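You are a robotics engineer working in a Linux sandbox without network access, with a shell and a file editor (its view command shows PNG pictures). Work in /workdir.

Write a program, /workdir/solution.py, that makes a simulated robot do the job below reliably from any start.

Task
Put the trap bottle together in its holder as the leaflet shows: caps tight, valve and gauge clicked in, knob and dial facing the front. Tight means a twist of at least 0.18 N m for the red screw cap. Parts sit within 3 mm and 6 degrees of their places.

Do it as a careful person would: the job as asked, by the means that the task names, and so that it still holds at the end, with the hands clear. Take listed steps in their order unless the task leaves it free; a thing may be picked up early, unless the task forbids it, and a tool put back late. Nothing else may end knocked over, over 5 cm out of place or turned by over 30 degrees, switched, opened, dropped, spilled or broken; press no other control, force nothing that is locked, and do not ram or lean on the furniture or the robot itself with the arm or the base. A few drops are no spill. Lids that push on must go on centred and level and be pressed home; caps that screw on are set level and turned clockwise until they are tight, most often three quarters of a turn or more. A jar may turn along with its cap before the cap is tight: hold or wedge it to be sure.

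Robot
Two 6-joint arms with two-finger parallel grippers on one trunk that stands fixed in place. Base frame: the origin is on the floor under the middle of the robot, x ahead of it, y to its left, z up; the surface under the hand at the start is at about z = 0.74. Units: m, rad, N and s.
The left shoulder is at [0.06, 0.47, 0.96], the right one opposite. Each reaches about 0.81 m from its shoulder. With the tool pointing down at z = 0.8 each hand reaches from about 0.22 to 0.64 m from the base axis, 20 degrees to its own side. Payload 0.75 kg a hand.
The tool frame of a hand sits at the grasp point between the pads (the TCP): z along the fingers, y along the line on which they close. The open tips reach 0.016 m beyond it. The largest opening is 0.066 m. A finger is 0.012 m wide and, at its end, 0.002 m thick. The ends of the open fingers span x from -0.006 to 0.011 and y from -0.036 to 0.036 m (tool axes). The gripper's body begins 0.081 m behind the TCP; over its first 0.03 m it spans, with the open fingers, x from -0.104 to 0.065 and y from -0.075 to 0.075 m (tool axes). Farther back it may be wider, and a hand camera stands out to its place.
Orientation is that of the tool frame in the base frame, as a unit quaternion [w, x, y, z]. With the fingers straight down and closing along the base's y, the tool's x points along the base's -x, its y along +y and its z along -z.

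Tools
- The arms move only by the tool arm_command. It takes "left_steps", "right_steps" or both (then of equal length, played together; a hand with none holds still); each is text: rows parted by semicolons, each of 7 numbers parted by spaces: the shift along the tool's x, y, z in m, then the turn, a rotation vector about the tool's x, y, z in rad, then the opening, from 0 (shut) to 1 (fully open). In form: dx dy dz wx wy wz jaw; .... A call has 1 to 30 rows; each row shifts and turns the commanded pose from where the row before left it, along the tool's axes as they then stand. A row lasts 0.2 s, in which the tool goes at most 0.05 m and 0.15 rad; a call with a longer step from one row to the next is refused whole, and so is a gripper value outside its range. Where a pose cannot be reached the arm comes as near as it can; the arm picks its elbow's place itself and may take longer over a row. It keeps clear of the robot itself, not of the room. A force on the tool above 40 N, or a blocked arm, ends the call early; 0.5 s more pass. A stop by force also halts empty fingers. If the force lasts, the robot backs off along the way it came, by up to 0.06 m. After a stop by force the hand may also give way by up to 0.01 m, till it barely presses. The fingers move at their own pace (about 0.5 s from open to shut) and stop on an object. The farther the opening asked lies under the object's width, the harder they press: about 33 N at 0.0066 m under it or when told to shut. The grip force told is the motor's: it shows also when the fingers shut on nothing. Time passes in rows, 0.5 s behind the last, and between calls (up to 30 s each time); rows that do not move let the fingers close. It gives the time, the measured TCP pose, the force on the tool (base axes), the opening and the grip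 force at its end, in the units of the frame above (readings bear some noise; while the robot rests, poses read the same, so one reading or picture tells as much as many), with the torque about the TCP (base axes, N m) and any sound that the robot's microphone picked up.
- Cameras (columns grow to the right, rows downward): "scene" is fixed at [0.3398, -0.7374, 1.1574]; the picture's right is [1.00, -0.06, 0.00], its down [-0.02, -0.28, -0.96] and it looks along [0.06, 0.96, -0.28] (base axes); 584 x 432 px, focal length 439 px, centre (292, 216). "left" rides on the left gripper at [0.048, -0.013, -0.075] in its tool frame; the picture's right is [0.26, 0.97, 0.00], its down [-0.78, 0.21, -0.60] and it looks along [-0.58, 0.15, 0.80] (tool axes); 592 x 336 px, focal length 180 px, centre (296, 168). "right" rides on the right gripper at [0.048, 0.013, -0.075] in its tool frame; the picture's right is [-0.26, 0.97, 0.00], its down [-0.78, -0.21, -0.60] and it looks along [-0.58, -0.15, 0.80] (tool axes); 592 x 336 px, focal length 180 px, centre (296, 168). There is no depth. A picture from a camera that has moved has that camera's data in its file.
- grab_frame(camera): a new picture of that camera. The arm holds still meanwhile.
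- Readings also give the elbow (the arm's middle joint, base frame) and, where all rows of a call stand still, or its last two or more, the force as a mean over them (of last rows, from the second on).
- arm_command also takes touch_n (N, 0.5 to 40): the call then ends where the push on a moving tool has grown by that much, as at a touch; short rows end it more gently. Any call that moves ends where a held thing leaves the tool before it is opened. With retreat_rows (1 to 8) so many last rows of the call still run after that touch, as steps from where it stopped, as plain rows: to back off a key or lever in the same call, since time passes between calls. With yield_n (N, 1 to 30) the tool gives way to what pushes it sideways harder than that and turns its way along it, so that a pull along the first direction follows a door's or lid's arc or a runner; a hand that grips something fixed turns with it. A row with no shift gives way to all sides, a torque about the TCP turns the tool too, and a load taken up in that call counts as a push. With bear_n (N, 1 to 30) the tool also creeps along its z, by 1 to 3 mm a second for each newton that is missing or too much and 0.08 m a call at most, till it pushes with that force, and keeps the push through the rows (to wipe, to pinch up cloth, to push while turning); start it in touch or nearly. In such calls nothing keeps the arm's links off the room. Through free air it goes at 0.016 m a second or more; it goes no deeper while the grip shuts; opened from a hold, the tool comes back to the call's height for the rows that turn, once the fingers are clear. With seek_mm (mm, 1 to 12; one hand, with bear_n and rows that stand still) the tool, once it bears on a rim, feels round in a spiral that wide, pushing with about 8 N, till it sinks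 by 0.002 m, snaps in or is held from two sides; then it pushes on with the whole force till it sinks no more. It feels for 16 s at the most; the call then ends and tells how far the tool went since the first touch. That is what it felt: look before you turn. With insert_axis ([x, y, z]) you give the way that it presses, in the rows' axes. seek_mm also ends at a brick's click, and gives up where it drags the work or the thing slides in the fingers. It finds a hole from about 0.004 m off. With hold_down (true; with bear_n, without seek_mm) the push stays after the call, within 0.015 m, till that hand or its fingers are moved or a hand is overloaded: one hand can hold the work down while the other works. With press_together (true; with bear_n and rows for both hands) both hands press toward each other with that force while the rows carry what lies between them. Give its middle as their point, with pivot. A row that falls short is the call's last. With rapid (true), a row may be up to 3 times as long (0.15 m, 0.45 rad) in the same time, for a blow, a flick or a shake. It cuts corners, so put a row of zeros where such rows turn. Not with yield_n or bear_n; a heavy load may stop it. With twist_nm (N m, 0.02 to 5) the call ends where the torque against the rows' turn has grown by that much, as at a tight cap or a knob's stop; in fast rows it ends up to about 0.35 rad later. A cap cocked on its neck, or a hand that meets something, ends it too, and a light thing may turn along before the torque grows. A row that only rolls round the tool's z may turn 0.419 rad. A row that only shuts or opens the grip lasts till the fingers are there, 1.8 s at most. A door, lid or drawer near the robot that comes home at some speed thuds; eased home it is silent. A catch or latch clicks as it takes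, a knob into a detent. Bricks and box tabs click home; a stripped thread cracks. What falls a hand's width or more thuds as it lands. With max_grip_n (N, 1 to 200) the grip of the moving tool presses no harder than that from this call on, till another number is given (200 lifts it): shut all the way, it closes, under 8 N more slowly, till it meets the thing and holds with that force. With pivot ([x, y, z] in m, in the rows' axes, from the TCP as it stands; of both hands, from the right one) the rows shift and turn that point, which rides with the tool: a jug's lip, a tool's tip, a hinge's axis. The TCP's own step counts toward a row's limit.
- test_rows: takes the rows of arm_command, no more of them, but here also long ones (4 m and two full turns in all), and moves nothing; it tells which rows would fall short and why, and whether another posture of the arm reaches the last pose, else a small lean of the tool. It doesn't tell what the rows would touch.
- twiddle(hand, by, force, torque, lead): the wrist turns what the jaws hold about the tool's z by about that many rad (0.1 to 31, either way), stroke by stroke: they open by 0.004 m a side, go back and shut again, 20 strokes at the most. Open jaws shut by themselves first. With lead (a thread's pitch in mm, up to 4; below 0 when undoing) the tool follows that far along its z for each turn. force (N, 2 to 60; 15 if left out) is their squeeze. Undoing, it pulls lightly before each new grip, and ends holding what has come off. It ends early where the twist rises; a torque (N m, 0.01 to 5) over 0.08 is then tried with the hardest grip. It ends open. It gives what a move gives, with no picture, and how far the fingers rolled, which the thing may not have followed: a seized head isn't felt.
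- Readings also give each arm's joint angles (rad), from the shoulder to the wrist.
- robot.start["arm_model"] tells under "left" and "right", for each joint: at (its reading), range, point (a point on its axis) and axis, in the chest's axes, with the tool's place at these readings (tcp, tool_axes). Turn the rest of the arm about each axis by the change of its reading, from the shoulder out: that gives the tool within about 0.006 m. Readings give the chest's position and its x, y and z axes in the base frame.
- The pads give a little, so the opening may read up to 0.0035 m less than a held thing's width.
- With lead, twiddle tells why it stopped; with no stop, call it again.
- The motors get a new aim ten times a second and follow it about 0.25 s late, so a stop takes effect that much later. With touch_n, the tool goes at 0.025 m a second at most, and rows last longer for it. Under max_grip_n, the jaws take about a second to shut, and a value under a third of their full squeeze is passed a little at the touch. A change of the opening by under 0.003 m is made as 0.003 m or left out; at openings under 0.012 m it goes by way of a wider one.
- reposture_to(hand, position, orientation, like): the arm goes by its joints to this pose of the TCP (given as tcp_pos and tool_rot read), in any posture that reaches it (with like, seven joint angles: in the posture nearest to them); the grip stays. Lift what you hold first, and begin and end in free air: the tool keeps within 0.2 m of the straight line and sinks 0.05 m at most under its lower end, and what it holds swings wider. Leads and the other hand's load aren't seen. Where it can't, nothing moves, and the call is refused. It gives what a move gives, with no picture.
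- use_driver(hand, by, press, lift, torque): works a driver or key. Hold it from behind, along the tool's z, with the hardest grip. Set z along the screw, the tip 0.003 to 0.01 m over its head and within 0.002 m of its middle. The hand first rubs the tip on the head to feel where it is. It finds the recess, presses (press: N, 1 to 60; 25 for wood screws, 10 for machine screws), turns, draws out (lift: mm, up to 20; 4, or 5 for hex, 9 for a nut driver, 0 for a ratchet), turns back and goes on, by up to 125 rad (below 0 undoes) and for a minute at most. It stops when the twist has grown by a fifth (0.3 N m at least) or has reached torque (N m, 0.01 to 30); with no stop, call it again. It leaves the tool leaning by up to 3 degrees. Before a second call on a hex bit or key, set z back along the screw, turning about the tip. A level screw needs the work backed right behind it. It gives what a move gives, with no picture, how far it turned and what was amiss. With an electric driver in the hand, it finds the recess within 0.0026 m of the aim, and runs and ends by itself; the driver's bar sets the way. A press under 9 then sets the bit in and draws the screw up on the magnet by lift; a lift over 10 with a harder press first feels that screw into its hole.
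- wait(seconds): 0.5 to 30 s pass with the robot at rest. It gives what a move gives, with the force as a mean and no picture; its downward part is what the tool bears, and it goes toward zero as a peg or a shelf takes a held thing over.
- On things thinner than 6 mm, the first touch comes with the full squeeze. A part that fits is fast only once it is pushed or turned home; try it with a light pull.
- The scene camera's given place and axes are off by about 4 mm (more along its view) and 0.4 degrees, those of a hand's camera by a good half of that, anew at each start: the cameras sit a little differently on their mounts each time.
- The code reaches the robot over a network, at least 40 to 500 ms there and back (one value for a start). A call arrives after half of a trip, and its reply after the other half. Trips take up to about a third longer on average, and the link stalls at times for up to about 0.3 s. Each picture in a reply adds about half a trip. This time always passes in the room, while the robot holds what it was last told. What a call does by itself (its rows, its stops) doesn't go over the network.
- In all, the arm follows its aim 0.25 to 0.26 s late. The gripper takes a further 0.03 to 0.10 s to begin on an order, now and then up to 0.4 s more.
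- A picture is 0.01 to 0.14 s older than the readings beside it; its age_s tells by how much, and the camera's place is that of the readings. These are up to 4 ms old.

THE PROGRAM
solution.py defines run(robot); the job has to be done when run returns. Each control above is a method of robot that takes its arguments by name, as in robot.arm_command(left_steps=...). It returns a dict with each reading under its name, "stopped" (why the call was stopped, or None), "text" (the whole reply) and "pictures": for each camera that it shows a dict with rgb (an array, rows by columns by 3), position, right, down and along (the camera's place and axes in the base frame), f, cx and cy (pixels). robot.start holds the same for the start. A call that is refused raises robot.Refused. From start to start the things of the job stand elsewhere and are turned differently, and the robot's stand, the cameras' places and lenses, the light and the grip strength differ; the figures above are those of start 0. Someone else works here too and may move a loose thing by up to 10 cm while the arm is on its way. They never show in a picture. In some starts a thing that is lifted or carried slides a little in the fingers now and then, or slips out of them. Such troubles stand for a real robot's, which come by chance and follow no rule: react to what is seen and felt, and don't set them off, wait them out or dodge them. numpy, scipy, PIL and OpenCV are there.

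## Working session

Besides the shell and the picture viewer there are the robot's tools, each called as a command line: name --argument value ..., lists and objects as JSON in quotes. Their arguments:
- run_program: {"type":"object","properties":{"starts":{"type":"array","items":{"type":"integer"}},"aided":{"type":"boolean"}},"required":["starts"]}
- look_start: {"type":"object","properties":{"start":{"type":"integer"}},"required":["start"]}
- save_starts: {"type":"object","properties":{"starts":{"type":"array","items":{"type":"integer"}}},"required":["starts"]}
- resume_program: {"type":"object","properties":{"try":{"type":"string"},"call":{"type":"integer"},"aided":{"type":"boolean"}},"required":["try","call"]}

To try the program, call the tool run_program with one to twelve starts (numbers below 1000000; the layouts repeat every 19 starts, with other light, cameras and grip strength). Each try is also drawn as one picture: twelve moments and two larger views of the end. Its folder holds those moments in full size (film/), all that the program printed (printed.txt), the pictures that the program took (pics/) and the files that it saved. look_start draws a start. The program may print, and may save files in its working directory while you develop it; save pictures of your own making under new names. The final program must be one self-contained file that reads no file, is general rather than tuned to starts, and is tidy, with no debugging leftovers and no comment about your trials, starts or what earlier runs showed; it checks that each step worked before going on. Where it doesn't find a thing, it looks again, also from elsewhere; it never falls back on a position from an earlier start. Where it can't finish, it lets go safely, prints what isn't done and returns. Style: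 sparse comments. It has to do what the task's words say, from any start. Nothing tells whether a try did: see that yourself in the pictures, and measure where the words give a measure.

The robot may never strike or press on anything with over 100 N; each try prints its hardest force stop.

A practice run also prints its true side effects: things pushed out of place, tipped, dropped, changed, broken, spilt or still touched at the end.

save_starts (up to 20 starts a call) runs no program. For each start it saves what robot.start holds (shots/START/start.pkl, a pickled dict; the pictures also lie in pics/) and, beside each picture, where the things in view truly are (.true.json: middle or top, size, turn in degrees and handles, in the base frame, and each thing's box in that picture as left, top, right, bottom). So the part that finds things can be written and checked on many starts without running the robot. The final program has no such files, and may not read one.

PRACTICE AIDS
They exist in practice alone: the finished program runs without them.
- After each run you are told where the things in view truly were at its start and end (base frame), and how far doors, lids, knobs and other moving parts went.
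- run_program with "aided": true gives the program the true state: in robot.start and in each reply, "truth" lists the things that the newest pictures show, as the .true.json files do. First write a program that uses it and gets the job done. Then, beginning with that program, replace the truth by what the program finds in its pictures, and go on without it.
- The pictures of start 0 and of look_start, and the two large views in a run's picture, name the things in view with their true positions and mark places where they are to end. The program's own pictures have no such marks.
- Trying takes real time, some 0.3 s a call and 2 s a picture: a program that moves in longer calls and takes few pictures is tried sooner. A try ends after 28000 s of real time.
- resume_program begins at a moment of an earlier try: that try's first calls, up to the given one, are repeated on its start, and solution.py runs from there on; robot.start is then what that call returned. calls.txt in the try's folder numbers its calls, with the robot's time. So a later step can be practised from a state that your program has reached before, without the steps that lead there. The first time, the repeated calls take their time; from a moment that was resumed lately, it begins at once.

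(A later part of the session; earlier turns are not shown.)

```bash
cd /workdir; sed -n 1,400p src/f_job.py
```

```text
# ---------------------------------------------------------------- the job

ANY_WAY, SPARE_LEANS = np.arange(0, 360, 15), (45, 55, 70, 90, 110, 125, 135)
HALF_TURN, FULL_TURN, ROLLS = np.arange(0, PI, 0.06), np.arange(0, 2 * PI, 0.13), rad(np.arange(-30, 31, 2))
IN_HOLE = np.array([0.0005, 0.0005, 0.0003, 0.012, 0.012, 0.05])
IN_HAND = np.array([0.003, 0.0005, 0.003, 0.03, 0.09, 0.03])
ON_SEAT = np.array([0.001, 0.001, 0.004, 0.03, 0.03, 0.05])
FALLEN = np.array([0.005, 0.005, 0.003, 0.1, 0.1, 0.1])
ANCHOR = np.array([0.001, 0.001, 0.0007, 0.001, 0.001, 0.005])
AROUND = standing(*combinations(np.arange(-6, 7) * 0.0025, np.arange(-6, 7) * 0.0025, np.arange(-3, 4) * 0.1), 0)
NUDGES = [(0, 0, 0), (0, 0, 0), (0.0012, 0, 0.04), (-0.0012, 0, -0.04), (0, 0.0012, 0.08), (0, -0.0012, -0.08)]
PUSHES = (6, 11, 16, 20, 24, 28, 32, 35)
THREAD_DEPTH, THREAD_PITCH, FIRM_TWIST = 0.009, 0.0035, 0.3
# Poses of the left hand (x, y, z, heading, lean, roll); the right hand mirrors them.
PARKED = (0.33, 0.55, 1.04, 0, 10, 0)
SURVEY = [(0.3, 0.38, 0.99, -30, 40, 0), (0.42, 0.2, 0.98, -40, 5, 0), (0.32, 0.01, 0.98, 30, 45, -150),
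          (0.47, 0.24, 0.99, 30, 35, 150), (0.4, 0.08, 0.98, -50, 15, 0), (0.28, -0.03, 0.97, -10, 40, 0),
          (0.47, 0.02, 0.98, -90, 40, -150), (0.4, 0.05, 1.0, -70, 50, -150), (0.57, 0.22, 0.99, -100, 50, 150)]
# How a thing is searched for: the ways it can rest, the heights of its level edges, the yaws to scan,
# the further yaws to tell apart, and the least likeness that counts as found.
Looks = collections.namedtuple("Looks", "rests heights yaws flips least")


def mirrored(arm, x, y, z, heading, lean, roll):
    s = -SIDE[arm.hand]
    return hand_pose([x, s * y, z], rad(s * heading), rad(lean), rad(s * roll))


def grips(height, depth, width, opening, headings, leans, liked):
    """Tool poses in the frame of an upright part."""
    return [Grip(hand_pose([0, 0, height], rad(heading), rad(lean)) @ shift(z=-depth), width, opening,
                 abs(lean - liked) / 50, False) for heading in headings for lean in leans]


def spare(at, depth, width, headings=ANY_WAY, leans=SPARE_LEANS, dislike=0.0):
    """Grips with the very tips, for a part that has fallen over."""
    return [Grip(at @ hand_pose([0, 0, 0], *rad(angles)) @ shift(z=-depth), width, width + 0.013,
                 dislike + angles[1] / 200, True) for angles in itertools.product(headings, leans, (0, 180))]


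def port_grips():
    """Pinches of the port at the bottle's foot, swung about the port's axis."""
    return [Grip(shift(0.077, 0, 0.019) @ turn(0, rad(swing)) @ hand_pose([0, 0, 0], PI, rad(lean), rad(roll))
                 @ shift(z=-0.01), 0.0228, 0.036, abs(swing) / 50 + abs(lean - 35) / 100 + roll / 500, False)
            for swing, lean, roll in itertools.product((-20, 0, 20), (15, 25, 35, 42), (0, 180))]


class Part(Thing):
    """A thing to be fitted. Over its seat, it meets the socket at `mouth` and stays at `rest` till pushed or turned."""

    weight, spacing, spins, spare_grips, guide, rolls = 0.0, 0.07, ANY_WAY, [], None, SAME[None]
    clicks = screws = clicked = done = False
    corrections = 2

    def __init__(self, name, body, looks, socket, seat, store=None, place=None, **facts):
        super().__init__(name, body, looks, store, place)
        self.socket, self.seat, self.store, self.place = socket, seat, store, place
        self.hover, self.grip = facts["mouth"] + 0.007, facts["grips"][0]
        self.__dict__.update(facts)

    @property
    def width(self):
        return self.grip.width

    @property
    def opening(self):
        return self.grip.opening

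    @property
    def origin(self):
        return self.local[:3, 3]

    @property
    def tip(self):
        """The lowest point on its axis, in the tool's frame."""
        return apply(self.local, UP * self.body.skin[:, 2].min())

    @property
    def height(self):
        """How far it stands over its seat."""
        return (self.local - self.seat)[2, 3]

    @property
    def lowest(self):
        return apply(self.pose, self.body.skin)[:, 2].min()

    @property
    def play(self):
        """Its freedom in the fingers."""
        return IN_HAND * ([1, 1, 1, 4, 1.5, 4] if self.grip.spare else [1, 1, 1, 0.6, 0.4, 0.6] if self.weight else 1)

    @property
    def well_held(self):
        return norm((self.grip.pose - inv(self.local))[:3, 3]) < 0.006

    def clear_of(self, parent):
        """How high it has to be lifted to come free."""
        return HEADROOM + (0 if parent is None else self.hover if parent is self.socket else self.mouth)

    def slid(self, turns=True):
        """Poses in the fingers that it may have slid, swung or rolled to."""
        s, across, swing = combinations(np.arange(-0.009, 0.028, 0.0015), [-0.003, 0, 0.003], ROLLS if turns else 0)
        x, _, z = -self.local[:3, 2]
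        slid = turn(1, swing) @ shift(s * x + across * z, 0, s * z - across * x) @ self.local
        return np.concatenate([slid, self.local @ self.rolls]) if turns else slid

    def askew(self):
        """Poses in which it may be stuck on its seat or in its store."""
        seat, tilts = self.seat if self.parent is self.socket else self.place, rad(np.arange(-21, 22, 3))
        height, x, y = combinations(np.arange(-0.002, min(self.hover, 0.06), 0.002), tilts, tilts)
        return seat @ turn(0, x) @ turn(1, y) @ shift(z=height) @ turn(2, yaw_of(inv(seat) @ self.local))


def make_things():
    """The holder, the two stores, and the parts in the leaflet's order."""
    holder = Thing("holder", HOLDER)
    stand = Thing("stand", STAND, Looks([SAME], [0.005, STAND_TOP], HALF_TURN, [0, PI], 0.27))
    block = Thing("block", BLOCK, Looks([SAME], [BLOCK_TOP], HALF_TURN, [0, PI], 0.25))
    bottle = Part("bottle", BOTTLE, Looks([SAME], [0.001], [0], FULL_TURN, 0.11), holder, shift(z=FLOOR),
                  grips=grips(0.1145, 0, 0.027, 0.046, [-90, 90], [0, 12, 24, 33, 41, 48], 15),
                  mouth=0.029, rest=0.0, spins=[0], weight=4.4, spacing=0)
    tubes, caps = [], []
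    for name, body, side, y, tilts, least in (("long tube", LONG_TUBE, "left", -1, [87], 0.48),
                                              ("short tube", SHORT_TUBE, "right", 1, [99, 78], 0.3)):
        length = -body.skin[:, 2].min()
        looks = Looks([body.resting(turn(1, rad(tilt))) for tilt in tilts], [0.0105], HALF_TURN, [0, PI], least)
        by_stem = [g for z in np.arange(0.022, length, 0.04) for g in spare(shift(z=-z), 0.0105, 0.0075, dislike=1)]
        tubes.append(Part(name, body, looks, bottle, shift(0, y * NECK_Y, NECK_TOP),
                          stand, shift(0, y * 0.026, STAND_TOP),
                          grips=grips(0.026, 0, 0.0105, 0.03, ANY_WAY, [25, 35, 45], 35),
                          spare_grips=spare(shift(z=0.022), 0.0095, 0.0105) + by_stem, mouth=length, rest=0.0045))
        looks = Looks([SAME, CAP.resting(turn(0, PI)), CAP.resting(FORWARD)], [0.018], HALF_TURN[::4], [0, PI], 0.3)
        caps.append(Part(side + " cap", CAP, looks, bottle, raised(tubes[-1].seat, -0.012),
                         grips=grips(0.0135, 0.007, 0.0326, 0.048, ANY_WAY, [20, 30, 38], 30),
                         spare_grips=spare(shift(z=0.0095), 0.009, 0.0326, leans=(10, *SPARE_LEANS, 145, 165)),
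                         mouth=0.036, hover=0.059, rest=THREAD_DEPTH, screws=True, guide=tubes[-1]))
    looks = Looks([VALVE.resting(FORWARD @ turn(2, rad(roll))) for roll in (83, -83)], [0.012], FULL_TURN, [0], 0.27)
    by_stem = spare(shift(z=-0.01), 0.009, 0.018, leans=(45, 65, 90), dislike=1)
    valve = Part("valve", VALVE, looks, bottle, shift(z=MIDDLE_TOP), block, shift(0, -0.035, BLOCK_TOP),
                 grips=grips(0.041, 0.004, 0.023, 0.038, ANY_WAY, [25, 35, 45], 35),
                 spare_grips=spare(shift(z=0.04), 0.009, 0.023) + by_stem,
                 mouth=0.017, rest=0.0113, spins=[0], clicks=True, rolls=turn(2, ROLLS))
    looks = Looks([GAUGE.resting(turn(1, s * PI / 2), [0, 0, 0.033]) for s in (-1, 1)], [0.0206], [0], FULL_TURN, 0.24)
    dial = shift(z=0.033)
    gauge = Part("gauge", GAUGE, looks, valve, shift(z=VALVE_TOP), block, shift(0, 0.03, BLOCK_TOP),
                 grips=grips(0.032, 0.002, 0.021, 0.04, [-90, 90], [20, 30, 40, 50, 60], 45),
                 spare_grips=[g for a in range(-50, 51, 25)
                              for g in spare(dial @ turn(0, rad(a)), 0.008, 0.0475, (0, 180), dislike=abs(a) / 50)],
                 mouth=0.011, rest=0.001, spins=[0], clicks=True, rolls=dial @ turn(0, ROLLS) @ inv(dial))
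    return [holder, stand, block, bottle, *tubes, *caps, valve, gauge]


class Job:
    def __init__(self, robot):
        self.robot = robot
        self.arms = [Arm(robot, hand) for hand in SIDE]
        things = make_things()
        self.holder, self.stores, self.parts = things[0], things[1:3], things[3:]
        self.bottle, self.caps, self.gauge = self.parts[0], self.parts[3:5], self.parts[6]
        self.space = Space(self.arms, things)

    # ------------------------------------------------------------ looking

    def look(self, arm):
        return View(arm, self.robot.grab_frame(camera=arm.hand)["pictures"][arm.hand], self.arms)

    def park(self, arm):
        pose = mirrored(arm, *PARKED)
        if norm((arm.pose - pose)[:3, 3]) > 0.04:
            self.space.travel(arm, pose)

    def tour(self, near=None, offset=SAME):
        """Pictures of the bench from above; given a point, only the six that show it best."""
        stops = [(arm, offset @ mirrored(arm, *pose)) for arm in self.arms for pose in SURVEY]
        if near is not None:
            rays = np.array([apply(inv(pose @ arm.eye()), near) for arm, pose in stops])
            off_centre = norm(rays[:, :2] / [1.5, 0.85], axis=1) / np.maximum(rays[:, 2], 0.01)
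            cost = norm(rays, axis=1) + 0.5 * ramp(off_centre, 0.5, 1.1)
            stops = [stops[k] for k in sorted(cost.argsort()[:6])]
        views = []
        for arm, pose in stops:
            self.park(self.space.other(arm))
            gap = self.space.clearance(arm, arm.solve(pose)[0], OPENING, self.space.obstacles(arm))
            if arm.margin(pose) > -0.2 and gap > 0.015:
                self.space.travel(arm, pose)
                views.append(self.look(arm))
        return views

    def close_ups(self, thing):
        """Three pictures of a thing from near by and from different sides."""
        points, views = apply(thing.pose, thing.body.skin[::len(thing.body.skin) // 40]), []
        for arm in sorted(self.arms * 3, key=lambda a: norm(a.shoulder[:3, 3] - points.mean(0))):
            self.park(self.space.other(arm))
            across = [view.eye for view in views]
            pose = self.space.vantage(arm, points, [0.15, 0.19, 0.24, 0.3], rad(60), across, ignore=[thing])
            if pose is not None:
                self.space.travel(arm, pose)
                views.append(self.look(arm))
            if len(views) == 3:
                break
        return views

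    def find_holder(self, views):
        holder = self.holder
        for x, y, _ in peaks(views, "blue", 0.02, 0.06, 3):
            holder.local = standing(x, y, PI)
            fit(views, [holder], {holder: flat(0.05, 1e-4)}, [32, 20, 12], self.arms, match_blue)
            fit(views, [holder], {holder: flat(0.05, 0.3)}, [12, 10, 8, 6, 4, 2, 1, 0, 0], self.arms)
            note("holder", "like %.2f" % likeness(views, [holder], [holder]))
            if likeness(views, [holder], [holder]) > 0.2:
                return True
            holder.local = None
            for arm in self.arms:
                arm.errors = np.zeros(len(ARM_SIGMA))
            for view in views:
                view.slip = SAME
                view.update()
        return False

    def survey(self):
        """Finds all things and, by the same pictures, the errors of both arms."""
        views = self.tour()
        if not self.find_holder(views):
            views += self.tour(offset=ELSEWHERE)
            if not self.find_holder(views):
                raise Failed("the holder is nowhere to be seen")
        loose = [*self.stores, *self.caps, self.bottle]
        for thing in loose:
            if self.find(views, thing, [SAME]) < thing.looks.least:
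                thing.local, thing.lost = None, True
        known = self.space.known()
        fit(views, known, {t: IN_HOLE if t.parent else flat(0.02, 0.1) for t in known}, [4, 2, 1, 0, 0], self.arms)
        self.space.room, self.space.middle = room_around(self.holder.pose), self.holder.pose[:2, 3]
        for thing in loose:
            if thing.lost:
                self.search(thing)
        if self.caps[0].pose[1, 3] < self.caps[1].pose[1, 3]:
            self.caps[0].local, self.caps[1].local = self.caps[1].local, self.caps[0].local

    def find(self, views, thing, rests, seats=()):
        """Puts a thing where the pictures show it best, on the bench or on a seat; returns its likeness there."""
        _, heights, yaws, flips, least = thing.looks
        thing.parent = thing.local = None
        known, family, found = self.space.known(), self.space.family(thing), [(0, None, None)]

        def rating(near):
            return likeness(near, family, known + family) * (gauge_signs(near, thing) if thing is self.gauge else 1)

        for rest in rests:
            thing.local = SAME
            free = (M for M in places(views, family, rest, heights, yaws)
                    if all(apart(thing.body, M @ rest, t.body, t.pose) > -0.004
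                           and (t.body is not thing.body or norm((M - t.pose)[:2, 3]) > 0.02) for t in known))
            for M in itertools.islice(free, 3):
                thing.local = M @ rest
                near, options = best_views(views, thing, 7), []
                for flip in flips:
                    thing.local = M @ turn(2, flip) @ rest
                    if rest is not SAME:
                        poses = M @ turn(2, flip) @ AROUND @ rest
                        thing.local = poses[rate(near, thing, poses).argmax()]
                    options.append((rating(near), thing.local))
                thing.local = max(options, key=lambda option: option[0])[1]
                freedom = flat(0.005, 0.1) if rest is SAME else FALLEN
                fit(near, family, {thing: freedom}, [3, 1.5, 0], others=known + family)
                found.append((rating(near), None, thing.local))
                if found[-1][0] > 1.6 * least:
                    break
        for thing.parent, thing.local in seats:
            score = hunt(best_views(views, thing, 5), thing, known + family, thing.askew(), 2 * ON_SEAT)
            found.append((score, thing.parent, thing.local))
        note("find", thing.name, [round(float(f[0]), 2) for f in found[1:]])
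        score, thing.parent, thing.local = max(found, key=lambda f: f[0])
        return score

    def search(self, thing):
        """Finds a thing that is not where it was: round that place, all over the bench, then from elsewhere."""
        near = [] if thing.local is None else [dict(near=thing.pose[:3, 3])]
        seats = [(thing.socket, thing.seat), (thing.store, thing.place)] if thing in self.parts else []
        seats = [seat for seat in seats if seat[0] in self.space.known()]
        room, views, rests, least = self.space.room, [], thing.looks.rests, thing.looks.least
        tall = UNEXPLORED if thing.body.radius > 0.06 and rests[0] is SAME else LITTERED
        thing.parent = thing.local = None
        try:
            self.space.room = room + tall
            for arm in self.arms:
                arm.grip(OPENING)
            for how in near + [{}, dict(offset=ELSEWHERE)]:
                views += self.tour(**how)
                score = self.find(views, thing, rests, seats)
                if score > 0.55 * least and (score < 1.6 * least or lean_of(thing.pose) > 0.1 or thing.parent):
                    views += self.close_ups(thing)
                    score = self.find(views, thing, rests, seats)
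                if score > least:
                    thing.lost = False
                    return
                thing.parent = thing.local = None
        finally:
            self.space.room = room
        raise Failed("the %s is nowhere to be seen" % thing.name)

    def confirm(self, arm, part):
        """Checks by the hand's own camera that a part is still where it was seen, and refines its place."""
        root = part.lineage()[-2]
        view, family, known = self.look(arm), self.space.family(root), self.space.known()
        before = part.pose  # dev
        if root is self.holder:
            return self.locate(part, part.socket, [view])
        freedom = flat(0.003, 0.04) if lean_of(root.pose) < 0.01 else FALLEN * [0.6, 0.6, 0.2, 0.3, 0.3, 0.5]
        fit([view], family, {**{t: IN_HOLE for t in family}, root: freedom}, [6, 3, 1.5, 0], others=known)
        score = likeness([view], family, known)
        note("confirm", part.name, "like %.2f" % score, "own %.2f" % likeness([view], [part], known), "moved", untwist(inv(before) @ part.pose) * 1e3)
        if score < (1.25 if lean_of(root.pose) < 0.01 else 0.8) * root.looks.least * root.doubt:
            root.doubt, root.lost = 0.8 * root.doubt, True
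            raise Failed("the %s is not where it was" % root.name)

    def locate(self, part, socket, views):
        """Finds how a part lies in the fingers or on its seat, together with what takes it."""
        known, held, root = self.space.known(), part.parent in self.arms, socket.lineage()[-2]
        before = inv(socket.pose) @ part.pose  # dev
        loose = {t: IN_HOLE for t in self.space.family(root)}
        loose[root] = flat(0.003, 0.04)
        if root is self.holder:
            loose[root], loose[self.bottle] = ANCHOR, flat(0.001, 0.03)
        if not part.done:
            hunt(views, part, known, part.slid() if held else part.askew(), part.play if held else 2 * ON_SEAT)
            loose[part] = part.play if held else ON_SEAT
        fit(views, list(loose), loose, [8, 4, 2, 1, 0], others=known)
        after = inv(socket.pose) @ part.pose  # dev
        note("locate", part.name, [np.round(agreement([v], part, known), 2).tolist() for v in views],
             "change", untwist(inv(before) @ after) * 1e3, "off", untwist(inv(part.seat if socket is part.socket else part.place) @ after) * 1e3)
        return likeness(views, [part], known)

    def measure(self, part, socket, arms):
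        return self.locate(part, socket, [self.look(arm) for arm in arms])

    def inspect(self, arm, part):
        """Looks whether a part has slid in the fingers, and if so lifts it by as much as it has sunk."""
        if arm.gap < 0.6 * part.width:
            raise Failed("the %s has left the fingers" % part.name)
        local, tip, lowest = part.local, part.tip, part.lowest
        # From the hand's own camera, a gauge held by its faces looks the same however it has swung.
        turns = part is not self.gauge or part.grip.spare
        freedom = part.play * [1, 1, 1, 1, 1 if turns else 0.05, 1]
        score = hunt([self.look(arm)], part, self.space.known(), part.slid(turns), freedom)  # dev value
        # The bottle's doubled edges may suggest that it has risen, which its weight rules out.
        if part.weight and (part.pose - arm.pose @ local)[2, 3] > 0.003:
            part.local = local
        note("inspect", part.name, "like %.2f" % score, "gap %.1f" % (arm.gap * 1e3), (part.tip - tip) * 1e3)
        if lowest - part.lowest > 0.003:
            arm.line(raised(arm.pose, lowest - part.lowest), 0.05)
        return norm(part.tip - tip) > 0.003

    def watch(self, arm, part, seat, poses):
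        """Brings the other hand to where it sees a part meet a seat, clear of the poses that this arm will take."""
        watcher = self.space.other(arm)
        low = [s.skin[s.skin[:, 2] < part.body.skin[:, 2].min() + 0.03] for s in part.body.shapes]
        low = np.vstack([skin[np.linspace(0, len(skin) - 1, 17).astype(int)] for skin in low if len(skin)])
        points = np.vstack([apply(raised(seat, h), low * [1.15, 1.15, 1]) for h in (part.mouth, part.hover)])
        busy = [limb for M in poses for limb in self.space.limbs(arm, arm.solve(M)[0], part.opening)]
        across = [(poses[0] @ arm.eye())[:3, 3]]
        pose = self.space.vantage(watcher, points, [0.13, 0.16, 0.2, 0.25, 0.31], rad(30), across, busy)
        if pose is None:
            return [arm]
        if watcher.jaw < OPENING:
            watcher.grip(OPENING)
        self.space.travel(watcher, pose)
        return [arm, watcher]

    # ------------------------------------------------------------ handling

    def goals(self, part):
        """Where a part is to go. The dial is aimed midway between the knob and the bottle's front."""
        seat = raised(part.socket.pose @ part.seat, THREAD_DEPTH * part.screws)
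        if part is self.gauge:
            seat = seat @ turn(2, -yaw_of(part.socket.local) / 2)
        return [(part.socket, seat @ turn(2, rad(spin))) for spin in part.spins]

    def spots(self, part):
        spots = self.space.spots(part, part.looks.rests, 50 if part.weight else 8)
        if part.store:
            spots += [(part.store, part.store.pose @ part.place @ turn(2, rad(spin))) for spin in ANY_WAY]
        return spots

    def decide(self, part):
        goals, every = self.goals(part), part.grips + part.spare_grips
        move = self.space.choose(part, part.grips, goals) or self.space.choose(part, every, goals, self.spots(part))
        if move is None and part.parent in self.arms:
            move = self.way_out(part)
        if move is None:
            raise Failed("no way to bring the %s to its place" % part.name)
        return move

    def way_out(self, part):
        """A move that gets a held part out of the hand: to where it rests well, else onto the bench as it is held."""
        as_held = [part.body.resting(turn(axis, rad(tilt)) @ shift(*-part.pose[:3, 3]) @ part.pose)
                   for axis in (0, 1) for tilt in (-30, 0, 30)]
        return (self.space.choose(part, [], self.spots(part))
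```

```bash
cd /workdir; sed -n 401,800p src/f_job.py
```

```text
                or self.space.choose(part, [], self.space.spots(part, as_held, 8)))

    def reach(self, arm, part, grip):
        """Brings the open fingers round a part."""
        self.park(self.space.other(arm))
        arm.grip(part.opening)
        self.space.travel(arm, part.pose @ grip @ BACK_OFF)
        self.confirm(arm, part)
        arm.line(part.pose @ grip @ shift(z=-0.04))
        self.confirm(arm, part)
        arm.settle(part.pose @ grip @ shift(z=-0.036), 0.0015)
        arm.line(part.pose @ grip, 0.04)
        if norm(arm.force) > 20:
            raise Failed("the hand has met something beside the %s" % part.name)
        arm.settle(part.pose @ grip, 0.001, tries=4)

    def close(self, arm, part, force=200):
        arm.grip(0, max_grip_n=force)
        if abs(arm.gap - part.width) > 0.004:
            part.lost = True
            raise Failed("the fingers did not close on the %s" % part.name)

    def take(self, move, part):
        arm, part.grip = move.arm, move.grip
        self.reach(arm, part, part.grip.pose)
        self.close(arm, part)
        if part.store and part.parent is part.store:
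            part.place = part.place @ turn(2, yaw_of(inv(part.place) @ part.local))
        part.attach(arm)
        part.local = shift(y=-(part.local @ part.grip.pose)[1, 3]) @ part.local
        return arm

    def fetch(self, part):
        lift, on_bench = part.clear_of(part.parent), part.parent is None
        arm = self.take(self.decide(part), part)
        start = part.pose
        arm.bear(part.weight, part.pose[:3, 3])
        arm.line(raised(arm.pose, lift), 0.05)
        if self.inspect(arm, part):
            self.inspect(arm, part)
        if part.weight and on_bench and not part.well_held:
            self.set_down(arm, part, start)

    def set_down(self, arm, part, goal):
        arm.line(raised(goal, -0.003 - 0.0006 * part.weight) @ inv(part.local), 0.03, free=False)
        self.release(arm, part, None)
        settled = turn(2, yaw_of(part.pose @ inv(goal))) @ goal
        part.local = shift(*(part.pose - settled)[:2, 3]) @ settled

    def release(self, arm, part, parent):
        arm.bear(-part.weight, part.pose[:3, 3])
        arm.press(arm.pose, 0, part.tip, 2)
        part.attach(parent)
        arm.grip(part.opening)
        arm.line(arm.pose @ shift(z=-0.055), 0.06)

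    def deliver(self, part, move):
        arm, grip, part.clicked = move.arm, move.grip.pose, False
        goal = raised(move.pose, -THREAD_DEPTH * (part.screws and move.parent is not None))
        over = raised(goal, part.clear_of(move.parent))
        self.park(self.space.other(arm))
        if part.weight:
            path = self.space.upright_way(arm, part, grip, part.pose, over)
            if path is None:
                raise Failed("no way to carry the %s" % part.name)
            arm.track(path[1:], 0.05)
        else:
            self.space.travel(arm, over @ grip, 0.15)
        if self.inspect(arm, part):
            return
        if move.parent:
            self.insert(arm, part, move.parent, inv(move.parent.pose) @ goal)
        else:
            self.set_down(arm, part, goal)

    def insert(self, arm, part, socket, seat):
        """Lowers a part into a socket under both cameras; where it lands on the rim, it is lifted and aimed anew."""
        def tool(height, nudge=SAME):
            aside = SAME
            if part.guide:
                head = apply(part.guide.pose, 0.04 * UP) - apply(socket.pose @ part.guide.seat, 0.04 * UP)
                aside = shift(*head[:2] * ramp(height, rest + 0.005, part.mouth))
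            return raised(aside @ socket.pose @ seat @ nudge, height) @ inv(part.local)

        def miss():
            return apply(tool(0), part.tip) - apply(arm.pose, part.tip)

        rest = part.rest if socket is part.socket else 0
        eyes = self.watch(arm, part, socket.pose @ seat, [tool(part.hover), tool(0), tool(0) @ shift(z=-0.055)])
        levels = [h for h in (part.mouth - 0.012, rest + 0.004) if rest + 0.003 < h < part.mouth - 0.005]
        drift = np.zeros(2)
        for x, y, yaw in NUDGES:
            nudge = shift(*[x, y] - drift) @ turn(2, yaw if part.weight else 0)
            for _ in range(3):
                arm.line(tool(part.hover), 0.05)
                arm.settle(tool(part.hover), 0.0012, part.tip, tries=3)
                before = miss()
                self.measure(part, socket, eyes)
                if norm(miss() - before) < 0.002:
                    break
            arm.line(tool(part.mouth + 0.003, nudge), 0.03)
            off = arm.settle(tool(part.mouth + 0.003, nudge), 0.0005, part.tip, 3)  # dev value
            for level in levels + [rest - 0.002]:
                arm.line(tool(level, nudge), 0.03, free=False)
                lag = -miss()[2] - max(level, rest)
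                if part.weight and lag > 0.0025:
                    arm.line(tool(level - min(lag, 0.006), nudge), 0.03, free=False)
                note("lower", part.name, "settled %.1f" % (off * 1e3), "to %.1f" % (level * 1e3), -miss() * 1e3, arm.force)
                if -miss()[2] > max(level, rest) + 0.0045:
                    landed = apply(inv(socket.pose @ seat), apply(arm.pose, part.tip))[:2]
                    drift = np.clip((drift + landed - nudge[:2, 3]) / 2, -0.0012, 0.0012) * (not part.weight)
                    break
                if level == rest + 0.004 and part.mouth > level + 0.011:
                    off = arm.settle(tool(level), 0.0008, part.origin, 4, 3)  # dev value
            else:
                if socket is part.store:
                    self.release(arm, part, socket)
                    part.local = part.place = seat
                    return self.measure(part, socket, eyes)
                if self.finish(arm, part, tool(0), eyes):
                    return
        raise Failed("the %s does not go in" % part.name)

    def finish(self, arm, part, pose, eyes):
        """Presses a push fit home, lets the part go and looks how it sits; False if it only stands on the rim."""
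        pushed = part.rest > 0 and not part.screws
        well_held = part.well_held
        if pushed and not self.push_home(arm, part, pose, PUSHES if well_held else PUSHES[:2]):
            return False
        if part is self.gauge and part.clicked:
            self.straighten(arm, part)
        self.release(arm, part, part.socket)
        part.local = raised(part.seat, 0.001 if pushed else part.rest) @ turn(2, yaw_of(inv(part.seat) @ part.local))
        if self.measure(part, part.socket, eyes) < 0.5 * min(part.looks.least, 0.25) and not part.clicked:
            part.lost = True
            raise Failed("the %s is not to be seen on its seat" % part.name)
        home = part.clicked if part.clicks else part.height < 0.0022 and (well_held or not pushed)
        if part.clicks and home and part.corrections and self.seated(part) and self.turned(part) > rad(3.2):
            part.corrections, home = part.corrections - 1, False
        part.done = home and not part.screws
        if part is self.bottle and part.done:
            part.local = standing(*part.local[:2, 3], yaw_of(part.local), FLOOR)
        return True

    def push_home(self, arm, part, pose, forces):
        start = apply(arm.pose, part.origin)
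        for force in forces:
            arm.press(pose, force, part.origin)
            sunk, height = (start - apply(arm.pose, part.origin))[2], apply(arm.pose - pose, part.origin)[2]
            part.clicked |= "snap" in arm.reply["text"]
            note("press", force, "sunk %.1f" % (sunk * 1e3), (apply(arm.pose, part.origin) - apply(pose, part.origin)) * 1e3, arm.force)
            if height < -0.008 or (part.clicked if part.clicks else sunk > 0.0035 and force > 12):
                break
            if force > 6 and height > part.mouth - 0.004:
                return False
        return True

    def straighten(self, arm, gauge):
        """Leads the gauge over the middle: the valve has play in its neck, and the bottle in its holder."""
        arm.press(arm.pose, 2, gauge.origin)
        x, y = (self.holder.pose + self.bottle.pose)[:2, 3] / 2
        goal = standing(x, y, yaw_of(gauge.pose), gauge.pose[2, 3] - 0.001) @ inv(gauge.local)
        note("straighten", (arm.pose - goal)[:3, 3] * 1e3, arm.force)
        arm.settle(goal, 0.001, slack_z=4, tries=5)
        note("straightened", (arm.pose - goal)[:3, 3] * 1e3, arm.force)

    def turned(self, part):
        return abs(yaw_of(inv(self.goals(part)[0][1]) @ part.pose))

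    def seated(self, part):
        """Whether a part sits in its socket so that it only has to be pressed or screwed home."""
        if part.parent is not part.socket or lean_of(part.local) > rad(8) or part.height > part.rest + 0.005:
            return False
        return part.clicked or len(part.spins) > 1 or self.turned(part) < rad(15 if part.clicks else 5)

    def press_again(self, part):
        """Takes a part on its seat anew, turns it to the front and presses it home."""
        goal = min((pose for _, pose in self.goals(part)), key=lambda M: abs(yaw_of(inv(M) @ part.pose)))
        move = self.space.choose(part, part.grips, [(part.socket, goal)])
        if move is None:
            part.done = part.clicked
            raise Failed("no way to press the %s home" % part.name)
        yaw = yaw_of(part.pose)
        arm = self.take(move, part)
        # The hand's camera alone judges the turn of a round part worse than the two that saw it before.
        if part is not self.gauge:
            part.local = part.local @ turn(2, yaw - yaw_of(part.pose))
        pose = goal @ inv(part.local)
        self.finish(arm, part, pose, self.watch(arm, part, goal, [pose, pose @ shift(z=-0.055)]))

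    def stroke_plan(self, cap):
        """The arm and the row of grips, turning clockwise, with which a cap is best screwed down."""
        seat, obstacles, options = cap.socket.pose @ cap.seat, self.space.bodies(cap), []
        for arm, lean, first, span in itertools.product(self.arms, (20, 30, 38), range(0, 360, 10), (90, 60)):
            row = hand_pose([0, 0, 0.0135], rad(np.arange(first, first - span - 1, -5)), rad(lean)) @ shift(z=-0.007)
            margin = min(arm.margin(seat @ row).min(), arm.margin(raised(seat, 0.01) @ row[[0, -1]] @ BACK_OFF).min())
            if margin > 0.1:
                options.append(((1 - margin) ** 2 + abs(lean - 30) / 50 + 60 / span, arm, row))
        for _, arm, row in sorted(options, key=lambda option: option[0]):
            if all(self.space.clearance(arm, q, cap.opening, obstacles) > 0.005 for q in arm.solve(seat @ row[::3])[0]):
                return arm, row
        raise Failed("no way to turn the %s" % cap.name)

    def stroke(self, arm, cap, row, depth, feel):
        """Turns a gripped cap through a row of grips; returns its height then and how often it resisted firmly."""
        seat, firm = cap.socket.pose @ cap.seat, 0
        sink = np.arange(len(row)) * rad(5) * THREAD_PITCH / (2 * PI)
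        poses = shift(z=np.maximum(depth - sink, 0) - 0.001) @ seat @ row
        for piece in np.array_split(poses[1:], len(row) // 3 if feel else 1):
            arm.follow(piece, 0.125, free=False, twist_nm=0.3)
            firm += arm.torque[2] > FIRM_TWIST
            note("twist", "depth %.1f" % (depth * 1e3), arm.force, arm.torque * 100, "gap %.1f" % (arm.gap * 1e3))
            if firm == 2 or arm.reply["stopped"]:
                break
        turned = norm(untwist(inv(arm.pose) @ seat @ row[0])[3:])
        return max(depth - turned * THREAD_PITCH / (2 * PI), 0), firm

    def tighten(self, cap):
        arm, row = self.stroke_plan(cap)
        cap.local = raised(cap.seat, np.clip(cap.height, 0, THREAD_DEPTH))
        self.reach(arm, cap, row[0])
        depth, firm, late = np.clip(cap.height, 0, THREAD_DEPTH), 0, 0
        for _ in range(24):
            late += depth < 0.0006
            self.close(arm, cap, 24 if late < 5 else 30)
            depth, felt = self.stroke(arm, cap, row, depth, late > 0)
            firm += felt
            arm.grip(cap.opening, max_grip_n=200)
            if firm >= 2 or late == 7:
                break
            seat = raised(cap.socket.pose @ cap.seat, depth)
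            here = norm(untwist(inv(arm.pose) @ seat @ row[0])[3:])
            arm.follow(seat @ row[min(int(here / rad(5)), len(row) - 1)::-1], 0.2)
            arm.settle(seat @ row[0], 0.0012, tries=3)
        arm.line(arm.pose @ shift(z=-0.055), 0.06)
        cap.local = raised(cap.seat, depth)
        self.measure(cap, cap.socket, [arm])
        cap.done = firm >= 2 and cap.height < 0.002

    def pinch_plan(self):
        """The arm and the grip with which the bottle's port is best reached."""
        around, options = [self.space.bodies(self.bottle)] + 3 * [self.space.bodies()], []
        for arm, grip in itertools.product(self.arms, port_grips()):
            poses = np.array([self.squared() @ grip.pose, *self.bottle.pose @ grip.pose @ shift(z=[0, -0.03, -0.09])])
            margin = arm.margin(poses).min()
            if margin > 0.1:
                gap = min(self.space.clearance(arm, q, grip.opening, b) for q, b in zip(arm.solve(poses)[0], around))
                if gap > 0.001:
                    options.append(((1 - margin) ** 2 + grip.dislike + 400 * max(0.004 - gap, 0), arm, grip))
        if not options:
            raise Failed("no way to reach the bottle's port")
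        note("pinch", len(options), min(options, key=lambda option: option[0])[0])
        return min(options, key=lambda option: option[0])[1:]

    def squared(self):
        """The bottle's pose if it faced the front where it stands."""
        return self.holder.pose @ shift(*self.bottle.origin)

    def square(self):
        """The bottle has turned along with the caps; a light pinch of its port turns it back to the front."""
        bottle = self.bottle
        for _ in range(3):
            if self.turned(bottle) < rad(1.2):
                return
            try:
                arm, bottle.grip = self.pinch_plan()
                self.reach(arm, bottle, bottle.grip.pose)
                off = arm.settle(self.squared() @ bottle.grip.pose, 0.0006, slack_z=4)  # dev value
                arm.grip(0, max_grip_n=12)
                note("pinched", "off %.1f" % (off * 1e3), "gap %.1f" % (arm.gap * 1e3), (arm.pose - self.squared() @ bottle.grip.pose)[:3, 3] * 1e3, arm.force)
                bottle.local = shift(*bottle.origin)
                arm.grip(bottle.opening, max_grip_n=200)
                arm.line(arm.pose @ shift(z=-0.045), 0.06)
                self.measure(bottle, self.holder, [arm])
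            except Failed:
                note("TROUBLE", "in squaring")
                with contextlib.suppress(Failed):
                    self.recover(bottle)
        if self.turned(bottle) > rad(3):
            print("The bottle stands against one side of its notch.")

    def recover(self, part):
        """After a mishap: finds out whether the part is still held, and gets the hands clear of things."""
        if part.parent in self.arms:
            arm = part.parent
            arm.grip(0)
            if arm.gap > 0.6 * part.width:
                if self.space.gap([(part.body, part.pose)], self.space.bodies(part)) < 0.008:
                    arm.line(raised(arm.pose, 0.015), 0.05)
                return self.inspect(arm, part)
            note("DROPPED", part.name, part.pose[:3, 3] * 1e3)
            arm.bear(-part.weight, part.pose[:3, 3])
            part.attach(None)
            part.lost = True
        for arm in self.arms:
            self.back_off(arm, max(arm.gap, part.opening))

    def back_off(self, arm, opening):
        """Opens a hand and, if it is close to something, draws it back as far as the arm allows."""
        arm.grip(opening, max_grip_n=200)
        if self.space.clearance(arm, arm.q, arm.gap, self.space.bodies()) < 0.025:
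            with contextlib.suppress(Failed):
                for _ in range(3):
                    arm.line(arm.pose @ shift(z=-0.02), 0.06)

    def step(self, part):
        lost = [t for t in self.space.things if t.lost]
        if part.parent in self.arms:
            self.deliver(part, self.decide(part))
        elif lost:
            self.search(lost[0])
        elif not self.seated(part):
            self.fetch(part)
        else:
            (self.tighten if part.screws else self.press_again)(part)

    def install(self, part):
        troubles, shaken = [], False
        for _ in range(30):
            self.space.restless = 0.5 * max(len(troubles) - 1, 0)
            try:
                if shaken:
                    self.recover(part)
                shaken = False
                self.step(part)
            except Failed as failure:
                note("TROUBLE", failure)
                troubles.append(str(failure))
                shaken = True
            stage(self, part.name)
            if part.done:
                return
            if len(troubles) == 10 or sum("nowhere" in trouble for trouble in troubles) == 2:
                break
        raise Failed(troubles[-1] if troubles else "the %s does not get home" % part.name)

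    def leave(self):
        """Puts down what is still held and takes the hands away."""
        for part in self.parts:
            for _ in range(3):
                if part.parent in self.arms:
                    with contextlib.suppress(Failed):
                        self.recover(part)
                        move = self.way_out(part) if part.parent in self.arms else None
                        if move:
                            self.deliver(part, move)
        for arm in self.arms:
            with contextlib.suppress(Failed):
                if self.space.load(arm):
                    arm.line(raised(arm.pose, TABLE + 0.02 - arm.pose[2, 3]), 0.02, free=False, touch_n=4)
            with contextlib.suppress(Failed):
                for part in self.space.family(arm):
                    part.attach(None)
                self.back_off(arm, arm.gap + 0.015)
                self.park(arm)


def run(robot):
    job = Job(robot)
    try:
        job.survey()
        for part in job.parts:
            job.install(part)
        job.square()
        print("The trap bottle is put together.")
    except Failed as failure:
        print("Not done: %s (%s)." % (", ".join(part.name for part in job.parts if not part.done), failure))
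    finally:
        job.leave()
```

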